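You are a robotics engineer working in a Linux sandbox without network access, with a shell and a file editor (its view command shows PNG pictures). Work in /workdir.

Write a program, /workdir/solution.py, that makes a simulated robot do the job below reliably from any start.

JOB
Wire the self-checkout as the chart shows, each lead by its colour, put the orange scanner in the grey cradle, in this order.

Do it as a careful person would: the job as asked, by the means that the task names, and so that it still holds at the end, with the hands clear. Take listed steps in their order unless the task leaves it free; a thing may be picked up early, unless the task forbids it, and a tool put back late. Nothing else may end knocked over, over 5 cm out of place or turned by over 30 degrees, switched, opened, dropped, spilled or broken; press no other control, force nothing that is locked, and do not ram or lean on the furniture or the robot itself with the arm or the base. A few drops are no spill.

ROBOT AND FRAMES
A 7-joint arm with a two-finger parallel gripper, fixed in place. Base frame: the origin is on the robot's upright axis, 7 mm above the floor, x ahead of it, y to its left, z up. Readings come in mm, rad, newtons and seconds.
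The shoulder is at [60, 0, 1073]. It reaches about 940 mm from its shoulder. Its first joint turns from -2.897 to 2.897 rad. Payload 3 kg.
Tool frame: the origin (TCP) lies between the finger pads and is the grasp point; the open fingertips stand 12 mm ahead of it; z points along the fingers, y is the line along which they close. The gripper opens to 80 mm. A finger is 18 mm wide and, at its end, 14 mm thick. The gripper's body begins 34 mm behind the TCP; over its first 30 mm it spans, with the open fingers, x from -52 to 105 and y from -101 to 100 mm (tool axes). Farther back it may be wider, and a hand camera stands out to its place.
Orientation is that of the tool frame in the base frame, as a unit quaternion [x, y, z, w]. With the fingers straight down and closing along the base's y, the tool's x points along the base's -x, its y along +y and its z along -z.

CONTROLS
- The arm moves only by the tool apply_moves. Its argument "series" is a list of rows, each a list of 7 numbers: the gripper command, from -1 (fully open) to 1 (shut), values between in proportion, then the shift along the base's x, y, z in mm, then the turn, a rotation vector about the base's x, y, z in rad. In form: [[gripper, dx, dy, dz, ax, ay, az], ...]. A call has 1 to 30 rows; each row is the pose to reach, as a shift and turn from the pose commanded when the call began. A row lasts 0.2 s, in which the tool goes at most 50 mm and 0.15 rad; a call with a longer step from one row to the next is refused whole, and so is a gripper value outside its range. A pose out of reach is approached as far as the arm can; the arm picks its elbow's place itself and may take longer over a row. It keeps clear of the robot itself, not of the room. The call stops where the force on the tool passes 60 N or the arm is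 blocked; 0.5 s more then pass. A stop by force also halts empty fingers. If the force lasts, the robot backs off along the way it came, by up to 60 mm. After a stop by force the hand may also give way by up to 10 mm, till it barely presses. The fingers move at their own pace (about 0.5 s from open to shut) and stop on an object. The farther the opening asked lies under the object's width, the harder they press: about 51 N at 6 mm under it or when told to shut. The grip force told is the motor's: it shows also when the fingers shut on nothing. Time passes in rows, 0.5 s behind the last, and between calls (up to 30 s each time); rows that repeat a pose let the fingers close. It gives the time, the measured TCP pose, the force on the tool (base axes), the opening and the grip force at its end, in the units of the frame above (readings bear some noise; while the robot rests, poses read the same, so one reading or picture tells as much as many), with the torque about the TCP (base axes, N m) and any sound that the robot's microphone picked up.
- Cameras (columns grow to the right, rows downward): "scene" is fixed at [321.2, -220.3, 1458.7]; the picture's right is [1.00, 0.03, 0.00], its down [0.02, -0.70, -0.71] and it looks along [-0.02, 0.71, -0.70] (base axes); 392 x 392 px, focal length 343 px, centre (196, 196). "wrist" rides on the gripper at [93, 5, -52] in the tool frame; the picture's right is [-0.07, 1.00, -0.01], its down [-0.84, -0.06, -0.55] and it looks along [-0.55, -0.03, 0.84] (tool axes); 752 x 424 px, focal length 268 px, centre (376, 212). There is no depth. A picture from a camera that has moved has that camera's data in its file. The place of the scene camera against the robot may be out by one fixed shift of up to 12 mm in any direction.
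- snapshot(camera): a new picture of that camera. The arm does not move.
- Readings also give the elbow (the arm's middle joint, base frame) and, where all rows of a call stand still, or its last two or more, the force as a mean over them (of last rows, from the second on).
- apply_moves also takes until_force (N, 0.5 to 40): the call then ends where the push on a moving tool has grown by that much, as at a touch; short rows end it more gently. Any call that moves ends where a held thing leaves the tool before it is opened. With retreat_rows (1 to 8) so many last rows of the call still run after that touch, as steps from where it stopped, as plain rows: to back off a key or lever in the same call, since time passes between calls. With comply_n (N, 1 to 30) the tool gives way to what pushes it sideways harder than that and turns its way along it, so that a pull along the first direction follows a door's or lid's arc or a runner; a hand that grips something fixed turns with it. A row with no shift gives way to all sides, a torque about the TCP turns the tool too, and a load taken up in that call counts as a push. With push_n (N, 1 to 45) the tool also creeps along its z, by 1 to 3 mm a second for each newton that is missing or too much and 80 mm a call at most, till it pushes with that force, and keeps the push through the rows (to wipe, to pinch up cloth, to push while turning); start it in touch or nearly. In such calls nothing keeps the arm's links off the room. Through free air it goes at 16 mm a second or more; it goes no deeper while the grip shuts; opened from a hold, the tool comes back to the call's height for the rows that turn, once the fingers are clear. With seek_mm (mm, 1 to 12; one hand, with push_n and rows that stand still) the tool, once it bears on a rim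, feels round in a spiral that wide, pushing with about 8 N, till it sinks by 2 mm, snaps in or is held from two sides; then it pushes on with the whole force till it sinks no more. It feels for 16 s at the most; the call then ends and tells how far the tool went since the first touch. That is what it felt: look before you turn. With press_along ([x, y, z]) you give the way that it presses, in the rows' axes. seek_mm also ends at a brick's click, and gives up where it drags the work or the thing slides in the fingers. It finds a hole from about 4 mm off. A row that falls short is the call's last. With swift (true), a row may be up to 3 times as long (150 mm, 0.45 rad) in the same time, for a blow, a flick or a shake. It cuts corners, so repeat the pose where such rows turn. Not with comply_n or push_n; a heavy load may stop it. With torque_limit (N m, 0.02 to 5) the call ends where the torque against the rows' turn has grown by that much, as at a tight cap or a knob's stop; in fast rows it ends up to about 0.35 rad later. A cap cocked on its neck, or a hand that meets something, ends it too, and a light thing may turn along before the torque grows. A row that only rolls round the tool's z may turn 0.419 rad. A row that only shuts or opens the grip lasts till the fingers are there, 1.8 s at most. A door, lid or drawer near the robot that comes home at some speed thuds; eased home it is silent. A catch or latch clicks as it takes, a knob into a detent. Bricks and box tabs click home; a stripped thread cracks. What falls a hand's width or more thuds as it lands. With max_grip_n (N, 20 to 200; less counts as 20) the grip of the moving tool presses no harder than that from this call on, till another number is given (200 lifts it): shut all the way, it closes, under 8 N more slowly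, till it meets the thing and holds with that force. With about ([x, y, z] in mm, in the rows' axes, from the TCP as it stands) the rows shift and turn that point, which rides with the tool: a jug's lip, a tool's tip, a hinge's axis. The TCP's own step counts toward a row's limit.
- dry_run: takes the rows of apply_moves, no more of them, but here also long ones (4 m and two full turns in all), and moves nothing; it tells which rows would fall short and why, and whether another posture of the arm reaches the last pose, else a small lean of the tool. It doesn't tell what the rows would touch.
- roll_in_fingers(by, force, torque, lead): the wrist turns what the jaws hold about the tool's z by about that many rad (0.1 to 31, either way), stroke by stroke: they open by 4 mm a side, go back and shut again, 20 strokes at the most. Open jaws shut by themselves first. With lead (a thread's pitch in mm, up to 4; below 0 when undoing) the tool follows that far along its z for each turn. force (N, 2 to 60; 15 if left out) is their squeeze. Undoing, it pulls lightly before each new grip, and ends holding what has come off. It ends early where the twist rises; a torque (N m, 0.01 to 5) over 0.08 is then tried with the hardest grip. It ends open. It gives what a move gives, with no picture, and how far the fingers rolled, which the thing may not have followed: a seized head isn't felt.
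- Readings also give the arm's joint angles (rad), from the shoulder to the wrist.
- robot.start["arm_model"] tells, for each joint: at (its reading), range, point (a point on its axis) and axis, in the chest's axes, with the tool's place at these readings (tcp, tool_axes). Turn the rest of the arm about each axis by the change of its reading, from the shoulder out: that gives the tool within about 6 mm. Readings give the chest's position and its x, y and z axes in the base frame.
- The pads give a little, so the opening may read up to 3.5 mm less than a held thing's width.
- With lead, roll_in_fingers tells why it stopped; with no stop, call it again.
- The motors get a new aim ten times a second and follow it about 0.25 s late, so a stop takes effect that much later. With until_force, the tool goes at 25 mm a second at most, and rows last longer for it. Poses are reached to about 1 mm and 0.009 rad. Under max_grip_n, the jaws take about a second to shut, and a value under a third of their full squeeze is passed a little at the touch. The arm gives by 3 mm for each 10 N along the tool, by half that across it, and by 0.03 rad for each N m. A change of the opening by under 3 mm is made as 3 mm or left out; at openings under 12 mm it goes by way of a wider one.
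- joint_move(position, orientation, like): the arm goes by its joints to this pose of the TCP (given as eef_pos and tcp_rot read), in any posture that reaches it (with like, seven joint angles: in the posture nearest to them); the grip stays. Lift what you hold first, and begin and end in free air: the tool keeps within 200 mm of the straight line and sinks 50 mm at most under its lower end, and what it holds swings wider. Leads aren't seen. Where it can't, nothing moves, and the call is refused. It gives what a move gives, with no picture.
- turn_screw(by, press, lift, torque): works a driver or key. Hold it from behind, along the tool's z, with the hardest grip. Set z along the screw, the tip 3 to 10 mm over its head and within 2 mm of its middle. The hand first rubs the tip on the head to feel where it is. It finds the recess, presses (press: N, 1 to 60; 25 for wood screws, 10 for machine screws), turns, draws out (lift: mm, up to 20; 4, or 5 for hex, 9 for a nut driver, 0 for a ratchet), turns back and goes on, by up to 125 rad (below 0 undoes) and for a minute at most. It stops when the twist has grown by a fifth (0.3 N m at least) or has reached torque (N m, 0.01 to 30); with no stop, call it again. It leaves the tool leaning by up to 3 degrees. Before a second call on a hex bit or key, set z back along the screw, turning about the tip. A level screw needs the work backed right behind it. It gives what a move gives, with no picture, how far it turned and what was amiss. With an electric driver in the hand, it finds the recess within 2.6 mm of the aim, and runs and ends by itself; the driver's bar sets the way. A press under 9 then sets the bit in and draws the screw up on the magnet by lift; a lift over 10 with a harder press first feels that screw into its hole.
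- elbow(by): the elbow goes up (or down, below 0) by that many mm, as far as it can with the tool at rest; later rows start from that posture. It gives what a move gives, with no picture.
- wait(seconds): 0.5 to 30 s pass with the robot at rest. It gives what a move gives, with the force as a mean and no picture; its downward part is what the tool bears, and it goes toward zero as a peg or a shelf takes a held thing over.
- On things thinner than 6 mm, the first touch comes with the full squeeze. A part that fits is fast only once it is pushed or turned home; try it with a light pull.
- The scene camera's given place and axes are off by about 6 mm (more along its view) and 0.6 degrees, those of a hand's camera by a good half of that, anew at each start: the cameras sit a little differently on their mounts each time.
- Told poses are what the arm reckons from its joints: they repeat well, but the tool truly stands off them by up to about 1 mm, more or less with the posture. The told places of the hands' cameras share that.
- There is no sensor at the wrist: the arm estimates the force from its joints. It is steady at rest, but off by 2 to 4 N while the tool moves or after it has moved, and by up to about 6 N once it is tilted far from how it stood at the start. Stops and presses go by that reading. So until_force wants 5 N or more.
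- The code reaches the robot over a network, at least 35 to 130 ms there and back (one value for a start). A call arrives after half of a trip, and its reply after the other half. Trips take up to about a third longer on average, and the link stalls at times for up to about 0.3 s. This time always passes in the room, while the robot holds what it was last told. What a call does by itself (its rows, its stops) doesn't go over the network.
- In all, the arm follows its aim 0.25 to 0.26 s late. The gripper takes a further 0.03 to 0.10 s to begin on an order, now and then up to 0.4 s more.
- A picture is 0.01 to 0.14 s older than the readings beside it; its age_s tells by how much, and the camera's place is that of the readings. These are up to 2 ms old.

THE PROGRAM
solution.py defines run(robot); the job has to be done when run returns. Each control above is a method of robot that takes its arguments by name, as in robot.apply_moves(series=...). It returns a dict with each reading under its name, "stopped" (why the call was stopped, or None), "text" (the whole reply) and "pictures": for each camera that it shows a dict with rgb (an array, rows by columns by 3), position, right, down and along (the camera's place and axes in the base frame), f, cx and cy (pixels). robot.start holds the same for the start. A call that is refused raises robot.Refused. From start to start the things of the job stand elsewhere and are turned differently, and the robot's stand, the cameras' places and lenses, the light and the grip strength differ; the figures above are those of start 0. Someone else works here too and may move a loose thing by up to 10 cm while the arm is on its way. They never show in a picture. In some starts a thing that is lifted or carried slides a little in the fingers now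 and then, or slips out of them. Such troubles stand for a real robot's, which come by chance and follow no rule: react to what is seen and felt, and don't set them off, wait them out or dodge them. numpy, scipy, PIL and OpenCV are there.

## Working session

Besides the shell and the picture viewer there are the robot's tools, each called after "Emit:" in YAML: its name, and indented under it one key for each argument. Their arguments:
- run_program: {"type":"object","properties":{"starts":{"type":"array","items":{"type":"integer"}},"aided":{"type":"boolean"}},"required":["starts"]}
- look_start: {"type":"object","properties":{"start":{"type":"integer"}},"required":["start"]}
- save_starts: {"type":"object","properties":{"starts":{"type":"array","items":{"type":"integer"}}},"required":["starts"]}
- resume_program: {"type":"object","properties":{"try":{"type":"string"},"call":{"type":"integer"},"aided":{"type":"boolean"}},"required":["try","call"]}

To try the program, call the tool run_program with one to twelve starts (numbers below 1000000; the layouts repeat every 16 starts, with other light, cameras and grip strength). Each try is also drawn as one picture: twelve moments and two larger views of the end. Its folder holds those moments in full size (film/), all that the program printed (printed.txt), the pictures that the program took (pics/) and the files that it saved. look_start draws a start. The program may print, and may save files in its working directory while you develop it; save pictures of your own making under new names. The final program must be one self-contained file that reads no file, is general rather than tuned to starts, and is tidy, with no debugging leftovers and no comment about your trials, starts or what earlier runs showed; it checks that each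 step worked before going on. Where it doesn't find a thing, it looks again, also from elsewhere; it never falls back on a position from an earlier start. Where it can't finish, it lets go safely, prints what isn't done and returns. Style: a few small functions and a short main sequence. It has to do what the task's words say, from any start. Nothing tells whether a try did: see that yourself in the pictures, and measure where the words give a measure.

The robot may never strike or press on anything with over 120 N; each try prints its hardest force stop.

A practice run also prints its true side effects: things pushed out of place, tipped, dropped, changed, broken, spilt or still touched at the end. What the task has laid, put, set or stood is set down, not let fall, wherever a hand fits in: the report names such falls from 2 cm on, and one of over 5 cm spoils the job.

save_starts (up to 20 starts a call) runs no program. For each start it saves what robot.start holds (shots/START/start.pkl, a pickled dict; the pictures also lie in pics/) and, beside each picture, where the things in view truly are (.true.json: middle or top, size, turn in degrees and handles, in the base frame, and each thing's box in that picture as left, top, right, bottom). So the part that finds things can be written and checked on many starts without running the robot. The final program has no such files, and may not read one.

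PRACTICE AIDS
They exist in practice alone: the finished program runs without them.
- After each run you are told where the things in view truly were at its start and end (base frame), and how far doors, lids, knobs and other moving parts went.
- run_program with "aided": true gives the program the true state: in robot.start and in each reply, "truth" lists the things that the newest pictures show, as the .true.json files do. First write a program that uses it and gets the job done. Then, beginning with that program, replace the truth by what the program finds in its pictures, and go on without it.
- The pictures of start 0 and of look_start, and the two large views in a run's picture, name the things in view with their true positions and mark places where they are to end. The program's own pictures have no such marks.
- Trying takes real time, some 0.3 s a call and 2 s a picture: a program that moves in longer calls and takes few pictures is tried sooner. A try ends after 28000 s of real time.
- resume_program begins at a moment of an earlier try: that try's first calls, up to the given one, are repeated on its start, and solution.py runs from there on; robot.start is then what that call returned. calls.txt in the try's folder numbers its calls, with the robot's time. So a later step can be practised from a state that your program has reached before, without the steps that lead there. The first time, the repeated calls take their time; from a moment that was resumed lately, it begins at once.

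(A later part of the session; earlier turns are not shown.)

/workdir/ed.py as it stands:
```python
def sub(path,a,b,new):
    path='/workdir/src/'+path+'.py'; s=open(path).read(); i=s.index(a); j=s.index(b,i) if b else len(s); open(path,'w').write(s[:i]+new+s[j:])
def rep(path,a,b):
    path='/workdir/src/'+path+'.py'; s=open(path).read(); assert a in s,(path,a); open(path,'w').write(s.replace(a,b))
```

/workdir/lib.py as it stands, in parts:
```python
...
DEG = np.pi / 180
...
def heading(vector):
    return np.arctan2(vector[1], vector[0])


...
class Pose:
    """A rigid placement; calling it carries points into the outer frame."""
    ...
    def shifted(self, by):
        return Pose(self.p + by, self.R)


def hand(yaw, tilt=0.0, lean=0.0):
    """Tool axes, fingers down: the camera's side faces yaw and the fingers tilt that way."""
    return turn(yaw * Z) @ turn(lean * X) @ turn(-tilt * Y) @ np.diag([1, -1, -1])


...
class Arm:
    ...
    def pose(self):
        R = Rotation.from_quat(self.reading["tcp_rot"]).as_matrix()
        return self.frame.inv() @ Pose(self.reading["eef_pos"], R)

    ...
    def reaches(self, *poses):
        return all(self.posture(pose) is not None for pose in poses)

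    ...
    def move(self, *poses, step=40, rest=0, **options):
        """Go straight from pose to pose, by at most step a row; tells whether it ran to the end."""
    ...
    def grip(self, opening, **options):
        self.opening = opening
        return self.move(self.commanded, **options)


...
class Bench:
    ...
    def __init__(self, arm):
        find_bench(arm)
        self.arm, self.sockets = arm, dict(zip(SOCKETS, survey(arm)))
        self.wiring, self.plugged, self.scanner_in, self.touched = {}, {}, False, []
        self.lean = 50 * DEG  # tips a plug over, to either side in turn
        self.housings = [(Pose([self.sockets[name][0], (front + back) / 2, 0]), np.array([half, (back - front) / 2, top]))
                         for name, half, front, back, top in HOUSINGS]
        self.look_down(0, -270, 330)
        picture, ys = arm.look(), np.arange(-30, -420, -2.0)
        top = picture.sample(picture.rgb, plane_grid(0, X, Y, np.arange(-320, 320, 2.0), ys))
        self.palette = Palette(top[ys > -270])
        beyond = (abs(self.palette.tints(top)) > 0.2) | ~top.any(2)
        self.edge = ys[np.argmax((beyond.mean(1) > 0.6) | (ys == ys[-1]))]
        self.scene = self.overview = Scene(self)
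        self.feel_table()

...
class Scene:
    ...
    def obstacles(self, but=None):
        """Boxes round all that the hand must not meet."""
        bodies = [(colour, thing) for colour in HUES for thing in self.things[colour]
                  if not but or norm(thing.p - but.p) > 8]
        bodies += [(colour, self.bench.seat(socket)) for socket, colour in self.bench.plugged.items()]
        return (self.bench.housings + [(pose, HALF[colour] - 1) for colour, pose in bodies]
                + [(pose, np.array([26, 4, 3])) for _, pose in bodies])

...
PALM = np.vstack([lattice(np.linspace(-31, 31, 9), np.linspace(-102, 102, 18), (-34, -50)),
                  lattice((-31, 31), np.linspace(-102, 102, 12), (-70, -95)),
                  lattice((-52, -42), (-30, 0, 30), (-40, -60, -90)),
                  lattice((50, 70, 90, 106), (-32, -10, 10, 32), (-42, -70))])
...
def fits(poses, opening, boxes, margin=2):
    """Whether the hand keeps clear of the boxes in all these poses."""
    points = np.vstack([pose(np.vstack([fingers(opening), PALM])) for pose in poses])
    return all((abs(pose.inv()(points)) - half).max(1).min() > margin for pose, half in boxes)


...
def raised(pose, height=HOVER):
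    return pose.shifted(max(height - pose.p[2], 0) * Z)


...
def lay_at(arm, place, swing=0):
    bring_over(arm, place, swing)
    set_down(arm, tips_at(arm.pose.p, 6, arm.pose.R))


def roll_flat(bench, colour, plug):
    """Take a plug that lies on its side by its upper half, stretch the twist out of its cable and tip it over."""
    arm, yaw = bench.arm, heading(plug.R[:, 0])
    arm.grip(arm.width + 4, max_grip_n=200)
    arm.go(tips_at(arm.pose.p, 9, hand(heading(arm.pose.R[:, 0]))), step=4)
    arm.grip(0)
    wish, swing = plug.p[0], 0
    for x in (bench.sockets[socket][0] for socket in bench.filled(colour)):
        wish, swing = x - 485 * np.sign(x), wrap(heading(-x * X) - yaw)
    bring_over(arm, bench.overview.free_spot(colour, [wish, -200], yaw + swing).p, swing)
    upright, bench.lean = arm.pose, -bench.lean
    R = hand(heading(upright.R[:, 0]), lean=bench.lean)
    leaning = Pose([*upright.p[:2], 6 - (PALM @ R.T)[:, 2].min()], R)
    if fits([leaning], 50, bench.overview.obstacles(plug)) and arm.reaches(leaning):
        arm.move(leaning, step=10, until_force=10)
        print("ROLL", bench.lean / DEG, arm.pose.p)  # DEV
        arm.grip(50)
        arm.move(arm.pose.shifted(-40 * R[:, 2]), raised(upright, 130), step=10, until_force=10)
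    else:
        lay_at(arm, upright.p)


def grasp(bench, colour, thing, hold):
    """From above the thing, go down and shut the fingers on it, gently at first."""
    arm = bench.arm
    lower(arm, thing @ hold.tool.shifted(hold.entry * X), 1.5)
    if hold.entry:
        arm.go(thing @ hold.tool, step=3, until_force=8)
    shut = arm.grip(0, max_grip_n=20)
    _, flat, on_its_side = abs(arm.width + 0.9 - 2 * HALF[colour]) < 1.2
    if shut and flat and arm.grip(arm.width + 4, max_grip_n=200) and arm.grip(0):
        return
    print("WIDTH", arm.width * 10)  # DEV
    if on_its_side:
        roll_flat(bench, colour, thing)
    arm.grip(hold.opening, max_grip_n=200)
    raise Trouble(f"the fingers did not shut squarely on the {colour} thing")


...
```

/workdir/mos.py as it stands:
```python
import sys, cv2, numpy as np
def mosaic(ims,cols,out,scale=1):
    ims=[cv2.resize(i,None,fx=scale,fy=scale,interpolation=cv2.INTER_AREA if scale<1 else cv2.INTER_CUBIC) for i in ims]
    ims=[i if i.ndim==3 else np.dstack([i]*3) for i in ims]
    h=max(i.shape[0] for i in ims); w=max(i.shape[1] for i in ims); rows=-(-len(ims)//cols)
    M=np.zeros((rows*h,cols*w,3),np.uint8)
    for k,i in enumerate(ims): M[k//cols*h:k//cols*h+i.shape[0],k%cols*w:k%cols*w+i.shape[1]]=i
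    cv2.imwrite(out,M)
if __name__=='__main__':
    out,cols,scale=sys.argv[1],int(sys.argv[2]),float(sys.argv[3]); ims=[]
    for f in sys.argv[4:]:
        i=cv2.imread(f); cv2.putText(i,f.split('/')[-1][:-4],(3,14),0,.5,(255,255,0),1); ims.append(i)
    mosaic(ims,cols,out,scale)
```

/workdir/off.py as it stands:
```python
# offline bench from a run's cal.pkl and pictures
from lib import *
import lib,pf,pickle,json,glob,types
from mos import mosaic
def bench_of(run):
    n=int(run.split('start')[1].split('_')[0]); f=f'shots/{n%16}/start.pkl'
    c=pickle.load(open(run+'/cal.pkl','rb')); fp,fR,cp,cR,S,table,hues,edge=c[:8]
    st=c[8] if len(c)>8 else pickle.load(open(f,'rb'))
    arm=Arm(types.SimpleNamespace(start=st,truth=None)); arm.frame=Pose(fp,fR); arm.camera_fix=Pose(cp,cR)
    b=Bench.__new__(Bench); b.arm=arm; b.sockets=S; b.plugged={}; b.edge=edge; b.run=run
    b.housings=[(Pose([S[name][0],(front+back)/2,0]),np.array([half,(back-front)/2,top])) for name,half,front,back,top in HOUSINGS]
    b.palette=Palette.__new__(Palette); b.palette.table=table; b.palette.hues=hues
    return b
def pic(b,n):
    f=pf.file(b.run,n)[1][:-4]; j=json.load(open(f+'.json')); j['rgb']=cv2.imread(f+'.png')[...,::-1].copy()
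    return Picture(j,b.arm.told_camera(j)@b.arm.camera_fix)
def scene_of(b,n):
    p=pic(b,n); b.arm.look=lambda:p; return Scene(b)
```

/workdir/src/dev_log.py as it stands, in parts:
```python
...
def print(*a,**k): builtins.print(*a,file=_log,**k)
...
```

```bash
cd /workdir && cat > t15.py <<'E'
from off import *
for r in ('028_start95','028_start86','028_start72'):
  b=bench_of('runs/'+r)
  for p,yaws in (((405,-200),(0,180)),((140,-200),(0,180)),((-140,-200),(0,180)),((-285,-200),(0,180))):
    out=[]
    for yaw in yaws:
      for L in (0,50,-50):
        R=hand(yaw*DEG,lean=L*DEG); P=Pose([*p,max(6-(PALM@R.T)[:,2].min(),50)],R); out.append(f"{yaw}/{L}:{int(fits([P],50,b.housings))}{int(b.arm.reaches(P))}")
    print(r,p,*out)
E
python3 t15.py; ./seg 35_95 11 18 100
```

```text
028_start95 (405, -200) 0/0:11 0/50:11 0/-50:11 180/0:11 180/50:11 180/-50:11
028_start95 (140, -200) 0/0:11 0/50:10 0/-50:11 180/0:11 180/50:11 180/-50:10
028_start95 (-140, -200) 0/0:11 0/50:10 0/-50:11 180/0:11 180/50:11 180/-50:10
028_start95 (-285, -200) 0/0:11 0/50:11 0/-50:11 180/0:11 180/50:11 180/-50:11
028_start86 (405, -200) 0/0:11 0/50:11 0/-50:11 180/0:11 180/50:11 180/-50:11
028_start86 (140, -200) 0/0:11 0/50:10 0/-50:11 180/0:11 180/50:11 180/-50:10
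028_start86 (-140, -200) 0/0:11 0/50:10 0/-50:11 180/0:11 180/50:11 180/-50:10
028_start86 (-285, -200) 0/0:11 0/50:11 0/-50:11 180/0:11 180/50:11 180/-50:10
028_start72 (405, -200) 0/0:11 0/50:10 0/-50:11 180/0:11 180/50:11 180/-50:10
028_start72 (140, -200) 0/0:11 0/50:10 0/-50:11 180/0:11 180/50:11 180/-50:10
028_start72 (-140, -200) 0/0:11 0/50:10 0/-50:11 180/0:11 180/50:11 180/-50:10
028_start72 (-285, -200) 0/0:11 0/50:11 0/-50:10 180/0:11 180/50:10 180/-50:11
#11 p=[384.8 -192.8 15.4] F=[0.1 0.2 1.2] r=[-0.3 0.1 -0.2] w=11.6/18.1 {'max_grip_n': 20} 1
WIDTH 116.0
#12 p=[384.8 -192.8 15.4] F=[0.2 0.3 1.3] r=[-0.3 0.1 -0.2] w=15.5/0.2 {'max_grip_n': 200} 1
#13 p=[384.4 -192.5 21.2] F=[-0.1 0.4 -0.8] r=[-4.3 17.6 0.0] w=15.5/0.1 3
#14 p=[384.6 -192.7 21.0] F=[0.1 1.0 -0.4] r=[-0.1 0.1 0.2] w=11.2/40.9 1
#15 p=[405.0 -141.0 62.0] F=[-1.3 0.9 -0.2] r=[-0.3 -0.0 -13.5] w=11.2/41.0 {uf10} 11
#16 p=[405.3 -140.9 63.2] F=[0.1 -0.3 -0.8] r=[50.3 -0.2 0.2] w=11.2/41.0 {uf10} 7
ROLL -50.0 [ 405.28 -140.92   63.2 ]
#17 p=[405.4 -140.9 62.5] F=[-0.1 0.3 -0.1] r=[0.1 0.1 0.1] w=50.2/0.0 1
#18 p=[405.0 -141.3 130.1] F=[0.6 0.2 0.0] r=[-50.0 0.0 -0.1] w=50.2/0.0 {uf10} 12
```

```bash
cd /workdir && cat > e3.py <<'E'
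from ed import *
sub('g_act','    upright, bench.lean =','def grasp','''    upright = arm.pose
    for side in np.roll((1, -1), len(bench.touched)):
        R = hand(heading(upright.R[:, 0]), lean=side * 50 * DEG)
        leaning = Pose([*upright.p[:2], 8 - (PALM @ R.T)[:, 2].min()], R)
        if fits([leaning], 50, bench.overview.obstacles(colour)) and arm.reaches(leaning):
            arm.move(leaning, step=10, until_force=10)
            print("ROLL", side, arm.pose.p)  # DEV
            arm.grip(50)
            return arm.move(arm.pose.shifted(-40 * R[:, 2]), raised(upright, 130), step=10, until_force=10)
    return lay_at(arm, upright.p)


''')
rep('g_act','bench.overview.obstacles(colour)','bench.housings')
rep('e_bench','''        self.lean = 50 * DEG  # tips a plug over, to either side in turn
''','')
E
python3 e3.py; ./mk; sed -i 's/FETCH|SHIFT/FETCH|ROLL|SHIFT/' sm; rm resume.txt
```

```text
(no output)
```

Emit:
run_program:
  starts: [99,100,118,103,92,98,93,127]
  aided: true

```text
start 99: the program ran to its end; ended at 789 s after 402 calls; force stops 0; side effects: none; picture: runs/036_start99/film.png
truly, at the start (base frame, mm): red lead middle [570.0, 144.0, 746.0]; red plug middle [453.0, 212.0, 748.0], turned 57.0 degrees; red plug middle [471.0, 278.0, 748.0], turned 32.0 degrees; yellow lead middle [395.0, 635.0, 744.0]; yellow plug middle [371.0, 491.0, 748.0], turned 151.0 degrees; yellow plug middle [464.0, 496.0, 748.0], turned -173.0 degrees; green lead middle [226.0, 480.0, 744.0]; green plug middle [322.0, 368.0, 748.0], turned -114.0 degrees; green plug middle [357.0, 404.0, 748.0], turned -118.0 degrees; blue lead middle [666.0, 155.0, 746.0]; blue plug middle [583.0, 268.0, 749.0], turned -26.0 degrees; blue plug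 middle [640.0, 305.0, 749.0], turned 47.0 degrees; orange scanner middle [511.0, 362.0, 755.0], turned 128.0 degrees; grey cradle top [533.0, 649.0, 788.0], turned -51.0 degrees
truly, at the end (base frame, mm): red lead middle [375.0, 507.0, 754.0]; red plug middle [380.0, 710.0, 771.0], turned -47.0 degrees; red plug middle [545.0, 502.0, 771.0], turned -46.0 degrees; yellow lead middle [415.0, 435.0, 752.0]; yellow plug middle [569.0, 474.0, 771.0], turned -52.0 degrees; yellow plug middle [470.0, 598.0, 771.0], turned -51.0 degrees; green lead middle [550.0, 266.0, 753.0]; green plug middle [717.0, 286.0, 771.0], turned -56.0 degrees; green plug middle [619.0, 411.0, 772.0], turned -51.0 degrees; blue lead middle [626.0, 189.0, 752.0]; blue plug middle [646.0, 381.0, 771.0], turned -51.0 degrees; blue plug middle [811.0, 174.0, 772.0], turned -52.0 degrees; orange scanner middle [534.0, 650.0, 801.0], turned 129.0 degrees; grey cradle top [533.0, 649.0, 788.0], turned -51.0 degrees
RESULT 8 True

start 100: the program ran to its end; ended at 688 s after 357 calls; force stops 0; side effects: none; picture: runs/036_start100/film.png
truly, at the start (base frame, mm): red lead middle [538.0, 67.0, 742.0]; red plug middle [410.0, 158.0, 746.0], turned 63.0 degrees; red plug middle [485.0, 210.0, 746.0], turned 30.0 degrees; yellow lead middle [236.0, 594.0, 742.0]; yellow plug middle [330.0, 465.0, 746.0], turned -127.0 degrees; yellow plug middle [341.0, 503.0, 746.0], turned -158.0 degrees; green lead middle [89.0, 556.0, 742.0]; green plug middle [166.0, 416.0, 746.0], turned -146.0 degrees; green plug middle [221.0, 492.0, 746.0], turned -105.0 degrees; blue lead middle [725.0, 203.0, 763.0]; blue plug middle [559.0, 221.0, 747.0], turned 76.0 degrees; blue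 plug middle [625.0, 233.0, 747.0], turned 133.0 degrees; orange scanner middle [358.0, 396.0, 753.0], turned 111.0 degrees; grey cradle top [419.0, 657.0, 786.0], turned -50.0 degrees
truly, at the end (base frame, mm): red lead middle [245.0, 527.0, 752.0]; red plug middle [263.0, 716.0, 769.0], turned -49.0 degrees; red plug middle [433.0, 513.0, 770.0], turned -51.0 degrees; yellow lead middle [297.0, 448.0, 750.0]; yellow plug middle [459.0, 482.0, 769.0], turned -50.0 degrees; yellow plug middle [356.0, 605.0, 770.0], turned -50.0 degrees; green lead middle [450.0, 265.0, 751.0]; green plug middle [613.0, 298.0, 770.0], turned -50.0 degrees; green plug middle [510.0, 421.0, 770.0], turned -50.0 degrees; blue lead middle [623.0, 219.0, 758.0]; blue plug middle [708.0, 188.0, 770.0], turned -50.0 degrees; blue plug middle [538.0, 391.0, 770.0], turned -49.0 degrees; orange scanner middle [420.0, 657.0, 799.0], turned 129.0 degrees; grey cradle top [419.0, 657.0, 786.0], turned -50.0 degrees; wiring chart middle [730.0, 585.0, 881.0], turned -53.0 degrees
RESULT 8 True

start 118: the program ran to its end; ended at 1570 s after 782 calls; force stops 0; side effects: none; picture: runs/036_start118/film.png
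truly, at the start (base frame, mm): red lead middle [456.0, -209.0, 750.0]; red plug middle [443.0, -57.0, 752.0], turned -5.0 degrees; red plug middle [498.0, -62.0, 752.0], turned -6.0 degrees; yellow lead middle [465.0, 294.0, 749.0]; yellow plug middle [505.0, 134.0, 752.0], turned -136.0 degrees; yellow plug middle [557.0, 190.0, 752.0], turned -169.0 degrees; green lead middle [415.0, 139.0, 750.0]; green plug middle [408.0, -27.0, 752.0], turned 166.0 degrees; green plug middle [400.0, 13.0, 752.0], turned 171.0 degrees; blue lead middle [474.0, -290.0, 751.0]; blue plug middle [545.0, -176.0, 755.0], turned -18.0 degrees; blue plug middle [571.0, -162.0, 753.0], turned -27.0 degrees; orange scanner middle [585.0, -30.0, 759.0], turned -163.0 degrees; grey cradle top [691.0, 207.0, 792.0], turned -91.0 degrees
truly, at the end (base frame, mm): red lead middle [482.0, 194.0, 758.0]; red plug middle [611.0, 352.0, 776.0], turned -88.0 degrees; red plug middle [608.0, 88.0, 776.0], turned -90.0 degrees; yellow lead middle [507.0, 101.0, 759.0]; yellow plug middle [607.0, 46.0, 776.0], turned -87.0 degrees; yellow plug middle [609.0, 206.0, 776.0], turned -86.0 degrees; green lead middle [508.0, -38.0, 766.0]; green plug middle [605.0, -192.0, 776.0], turned -92.0 degrees; green plug middle [606.0, -33.0, 776.0], turned -89.0 degrees; blue lead middle [492.0, -212.0, 763.0]; blue plug middle [608.0, -72.0, 776.0], turned 90.0 degrees; blue plug middle [604.0, -337.0, 776.0], turned 89.0 degrees; orange scanner middle [691.0, 206.0, 805.0], turned -91.0 degrees; grey cradle top [691.0, 207.0, 792.0], turned -91.0 degrees
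RESULT 8 True

start 103: the program ran to its end; ended at 722 s after 373 calls; force stops 0; side effects: none; picture: runs/036_start103/film.png
truly, at the start (base frame, mm): red lead middle [531.0, 265.0, 736.0]; red plug middle [379.0, 273.0, 739.0], turned 77.0 degrees; red plug middle [391.0, 326.0, 739.0], turned 77.0 degrees; yellow lead middle [321.0, 467.0, 736.0]; yellow plug middle [437.0, 404.0, 739.0], turned -104.0 degrees; yellow plug middle [477.0, 419.0, 739.0], turned -110.0 degrees; green lead middle [162.0, 600.0, 736.0]; green plug middle [280.0, 482.0, 739.0], turned -160.0 degrees; green plug middle [282.0, 581.0, 739.0], turned -140.0 degrees; blue lead middle [615.0, 246.0, 737.0]; blue plug middle [475.0, 371.0, 740.0], turned 48.0 degrees; blue plug middle [602.0, 367.0, 740.0], turned 48.0 degrees; orange scanner middle [326.0, 627.0, 746.0], turned 30.0 degrees; grey cradle top [406.0, 705.0, 779.0], turned -46.0 degrees
truly, at the end (base frame, mm): red lead middle [243.0, 562.0, 745.0]; red plug middle [246.0, 753.0, 763.0], turned -46.0 degrees; red plug middle [430.0, 562.0, 763.0], turned -47.0 degrees; yellow lead middle [292.0, 495.0, 744.0]; yellow plug middle [457.0, 533.0, 763.0], turned -47.0 degrees; yellow plug middle [347.0, 649.0, 763.0], turned -46.0 degrees; green lead middle [468.0, 311.0, 745.0]; green plug middle [623.0, 360.0, 763.0], turned -47.0 degrees; green plug middle [513.0, 475.0, 763.0], turned -46.0 degrees; blue lead middle [535.0, 256.0, 744.0]; blue plug middle [542.0, 448.0, 763.0], turned -46.0 degrees; blue plug middle [724.0, 256.0, 763.0], turned -47.0 degrees; orange scanner middle [408.0, 703.0, 792.0], turned 133.0 degrees; grey cradle top [406.0, 705.0, 779.0], turned -46.0 degrees
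RESULT 8 True

start 92: the program crashed; ended at 277 s after 162 calls; force stops 0; side effects: sc yellow lead b is still touched; picture: runs/036_start92/film.png
truly, at the start (base frame, mm): red lead middle [555.0, 191.0, 740.0]; red plug middle [433.0, 230.0, 743.0], turned 50.0 degrees; red plug middle [421.0, 298.0, 743.0], turned 56.0 degrees; yellow lead middle [245.0, 682.0, 740.0]; yellow plug middle [275.0, 526.0, 743.0], turned -141.0 degrees; yellow plug middle [365.0, 586.0, 743.0], turned -172.0 degrees; green lead middle [98.0, 559.0, 740.0]; green plug middle [194.0, 426.0, 743.0], turned -145.0 degrees; green plug middle [231.0, 510.0, 743.0], turned -150.0 degrees; blue lead middle [629.0, 272.0, 740.0]; blue plug middle [520.0, 367.0, 744.0], turned 16.0 degrees; blue plug middle [571.0, 428.0, 744.0], turned 32.0 degrees; orange scanner middle [335.0, 384.0, 750.0], turned 85.0 degrees; grey cradle top [370.0, 732.0, 783.0], turned -43.0 degrees
truly, at the end (base frame, mm): red plug middle [433.0, 230.0, 743.0], turned 50.0 degrees; yellow lead middle [128.0, 591.0, 754.0]; yellow plug middle [225.0, 521.0, 743.0], turned -86.0 degrees; yellow plug middle [287.0, 644.0, 799.0], turned -44.0 degrees; green lead middle [-33.0, 751.0, 740.0]; green plug middle [52.0, 612.0, 743.0], turned -138.0 degrees; green plug middle [76.0, 668.0, 743.0], turned -167.0 degrees; grey cradle top [370.0, 732.0, 783.0], turned -43.0 degrees; wiring chart middle [630.0, 802.0, 860.0], turned -54.0 degrees
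Traceback (most recent call last):
  File "solution.py", line 1257, in attempt
    return action(bench, *arguments)
  File "solution.py", line 1302, in step
    wire_step(bench, colour, tries)
    ~~~~~~~~~^^^^^^^^^^^^^^^^^^^^^^
  File "solution.py", line 1192, in wire_step
    return plug_in(bench, colour, hold.tool, socket)
  File "solution.py", line 1129, in plug_in
    raise Trouble(f"the {colour} plug did not snap into the {socket}")
<run_path>.Trouble: the yellow plug did not snap into the reader

During handling of the above exception, another exception occurred:

Traceback (most recent call last):
  File "solution.py", line 1331, in run
    work(bench)
    ~~~~^^^^^^^
  File "solution.py", line 1313, in work
    attempt(bench, step, colour, tries[colour] % 10)
    ~~~~~~~^^^^^^^^^^^^^^^^^^^^^^^^^^^^^^^^^^^^^^^^^
  File "solution.py", line 1261, in attempt
    free_hand(bench)
    ~~~~~~~~~^^^^^^^
  File "solution.py", line 1061, in free_hand
    lay_at(arm, Pose(bench.overview.free_spot(kind, wish, heading(arm.pose.R[:, 0])).p))
    ~~~~~~^^^^^^^^^^^^^^^^^^^^^^^^^^^^^^^^^^^^^^^^^^^^^^^^^^^^^^^^^^^^^^^^^^^^^^^^^^^^^^
  File "solution.py", line 961, in lay_at
    bring_over(arm, place, swing)
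    ~~~~~~~~~~^^^^^^^^^^^^^^^^^^^
  File "solution.py", line 956, in bring_over
    ends = [Pose([*place[:2], start.p[2]], turn(part * swing * Z) @ start.R) for part in (1, 0.75, 0.5, 0)]
                   ~~~~~^^^^
TypeError: 'Pose' object is not subscriptable

start 98: the program ran to its end; ended at 950 s after 517 calls; force stops 0; side effects: none; picture: runs/036_start98/film.png
truly, at the start (base frame, mm): red lead middle [593.0, 130.0, 743.0]; red plug middle [473.0, 143.0, 747.0], turned 87.0 degrees; red plug middle [449.0, 230.0, 747.0], turned 51.0 degrees; yellow lead middle [242.0, 551.0, 743.0]; yellow plug middle [338.0, 425.0, 747.0], turned -139.0 degrees; yellow plug middle [337.0, 452.0, 747.0], turned -123.0 degrees; green lead middle [244.0, 371.0, 744.0]; green plug middle [351.0, 245.0, 747.0], turned -160.0 degrees; green plug middle [311.0, 269.0, 747.0], turned -135.0 degrees; blue lead middle [612.0, 161.0, 745.0]; blue plug middle [514.0, 209.0, 748.0], turned 10.0 degrees; blue plug middle [508.0, 306.0, 748.0], turned 46.0 degrees; orange scanner middle [428.0, 347.0, 754.0], turned -10.0 degrees; grey cradle top [393.0, 634.0, 787.0], turned -40.0 degrees
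truly, at the end (base frame, mm): red lead middle [299.0, 483.0, 759.0]; red plug middle [230.0, 662.0, 771.0], turned -36.0 degrees; red plug middle [433.0, 495.0, 771.0], turned -40.0 degrees; yellow lead middle [339.0, 415.0, 756.0]; yellow plug middle [463.0, 469.0, 771.0], turned -41.0 degrees; yellow plug middle [341.0, 571.0, 771.0], turned -38.0 degrees; green lead middle [523.0, 392.0, 763.0]; green plug middle [525.0, 418.0, 771.0], turned -40.0 degrees; green plug middle [646.0, 315.0, 770.0], turned -43.0 degrees; blue lead middle [570.0, 208.0, 751.0]; blue plug middle [558.0, 394.0, 771.0], turned -39.0 degrees; blue plug middle [762.0, 225.0, 771.0], turned -40.0 degrees; orange scanner middle [394.0, 633.0, 800.0], turned 140.0 degrees; grey cradle top [393.0, 634.0, 787.0], turned -40.0 degrees; wiring chart middle [693.0, 653.0, 865.0], turned -36.0 degrees
RESULT 8 True

start 93: the program ran to its end; ended at 725 s after 363 calls; force stops 0; side effects: none; picture: runs/036_start93/film.png
truly, at the start (base frame, mm): red lead middle [495.0, 313.0, 741.0]; red plug middle [345.0, 346.0, 744.0], turned 67.0 degrees; red plug middle [367.0, 396.0, 744.0], turned 67.0 degrees; yellow lead middle [158.0, 689.0, 740.0]; yellow plug middle [285.0, 596.0, 744.0], turned -131.0 degrees; yellow plug middle [290.0, 634.0, 744.0], turned -130.0 degrees; green lead middle [151.0, 583.0, 740.0]; green plug middle [260.0, 451.0, 744.0], turned -110.0 degrees; green plug middle [246.0, 533.0, 744.0], turned -139.0 degrees; blue lead middle [570.0, 318.0, 743.0]; blue plug middle [468.0, 394.0, 745.0], turned 28.0 degrees; blue plug middle [494.0, 472.0, 745.0], turned 10.0 degrees; orange scanner middle [426.0, 494.0, 751.0], turned 112.0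 degrees; grey cradle top [428.0, 752.0, 784.0], turned -49.0 degrees
truly, at the end (base frame, mm): red lead middle [267.0, 609.0, 748.0]; red plug middle [271.0, 807.0, 768.0], turned -45.0 degrees; red plug middle [445.0, 607.0, 767.0], turned -47.0 degrees; yellow lead middle [317.0, 548.0, 749.0]; yellow plug middle [366.0, 699.0, 768.0], turned -49.0 degrees; yellow plug middle [470.0, 578.0, 767.0], turned -49.0 degrees; green lead middle [467.0, 366.0, 750.0]; green plug middle [628.0, 396.0, 768.0], turned -50.0 degrees; green plug middle [523.0, 517.0, 768.0], turned -49.0 degrees; blue lead middle [532.0, 300.0, 750.0]; blue plug middle [551.0, 488.0, 768.0], turned -49.0 degrees; blue plug middle [723.0, 288.0, 768.0], turned -52.0 degrees; orange scanner middle [428.0, 751.0, 797.0], turned 130.0 degrees; grey cradle top [428.0, 752.0, 784.0], turned -49.0 degrees; wiring chart middle [644.0, 778.0, 867.0], turned -52.0 degrees
RESULT 8 True

start 127: the program ran to its end; ended at 848 s after 427 calls; force stops 0; side effects: none; picture: runs/036_start127/film.png
truly, at the start (base frame, mm): red lead middle [441.0, 289.0, 752.0]; red plug middle [285.0, 354.0, 756.0], turned 52.0 degrees; red plug middle [349.0, 381.0, 756.0], turned 75.0 degrees; yellow lead middle [207.0, 643.0, 752.0]; yellow plug middle [243.0, 465.0, 756.0], turned -172.0 degrees; yellow plug middle [307.0, 579.0, 756.0], turned -176.0 degrees; green lead middle [68.0, 600.0, 752.0]; green plug middle [88.0, 495.0, 756.0], turned -77.0 degrees; green plug middle [182.0, 479.0, 756.0], turned -160.0 degrees; blue lead middle [620.0, 288.0, 752.0]; blue plug middle [462.0, 386.0, 757.0], turned 60.0 degrees; blue plug middle [567.0, 374.0, 757.0], turned 85.0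 degrees; orange scanner middle [408.0, 536.0, 763.0], turned 45.0 degrees; grey cradle top [326.0, 726.0, 796.0], turned -41.0 degrees
truly, at the end (base frame, mm): red lead middle [178.0, 566.0, 762.0]; red plug middle [164.0, 758.0, 779.0], turned -37.0 degrees; red plug middle [364.0, 586.0, 780.0], turned -41.0 degrees; yellow lead middle [248.0, 510.0, 761.0]; yellow plug middle [273.0, 664.0, 779.0], turned -41.0 degrees; yellow plug middle [394.0, 560.0, 780.0], turned -41.0 degrees; green lead middle [424.0, 347.0, 762.0]; green plug middle [574.0, 402.0, 779.0], turned -44.0 degrees; green plug middle [454.0, 508.0, 780.0], turned -41.0 degrees; blue lead middle [505.0, 286.0, 763.0]; blue plug middle [686.0, 310.0, 780.0], turned 139.0 degrees; blue plug middle [486.0, 483.0, 780.0], turned 140.0 degrees; orange scanner middle [329.0, 725.0, 809.0], turned 139.0 degrees; grey cradle top [326.0, 726.0, 796.0], turned -41.0 degrees
RESULT 8 True
```

```bash
cd /workdir; ./st runs/036*
```

```text
100: oDg Dy y+ y+ r+ r+ b+ b+ g+ g+ o=8 True
103: S oDg y+ y+ r+ r+ Db b+ b+ g+ g+ o!(was seen) !(not found) !(not found) o=8 True
118: S S oDg !(green lead) Dg !(on something) Dy Dy !(on something) Dy !(on something) y+ Dy y+ Dr r+ Dr Dr !(cable alone) Dr !(cable alone) Dr !(cable alone) Dr !(on something) Dr Dr Dr Dr Dr Db !(not found) !(not found) Db !(on something) Db !(cable alone) Db !(cable alone) Db Db !(not found) Db gW12 !(green thing) gW12 !(green thing) gW19 !(green thing) g+ g+ r+ Db b+ b+ o=8 True
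127: S S S S S S oDg y+ y+ r+ r+ Db bW14 !(blue thing) b+ b+ g+ g+ o=8 True
92: oDg Dy y- R- - R- !(the reader) 
93: oDg Dy y+ y+ r+ r+ b+ bW18 !(blue thing) Db b+ g+ g+ o=8 True
98: oDg Dy y- R+ y+ r+ r+ b- R+ Db b- R- + Dg g+ F Dg H H H H g- R- !(the fingers) Dg g+ o=8 True
99: oDg y+ Dy y+ r+ Dr r+ b+ bW19 !(blue thing) Db b- R+ g+ g+ o=8 True
```

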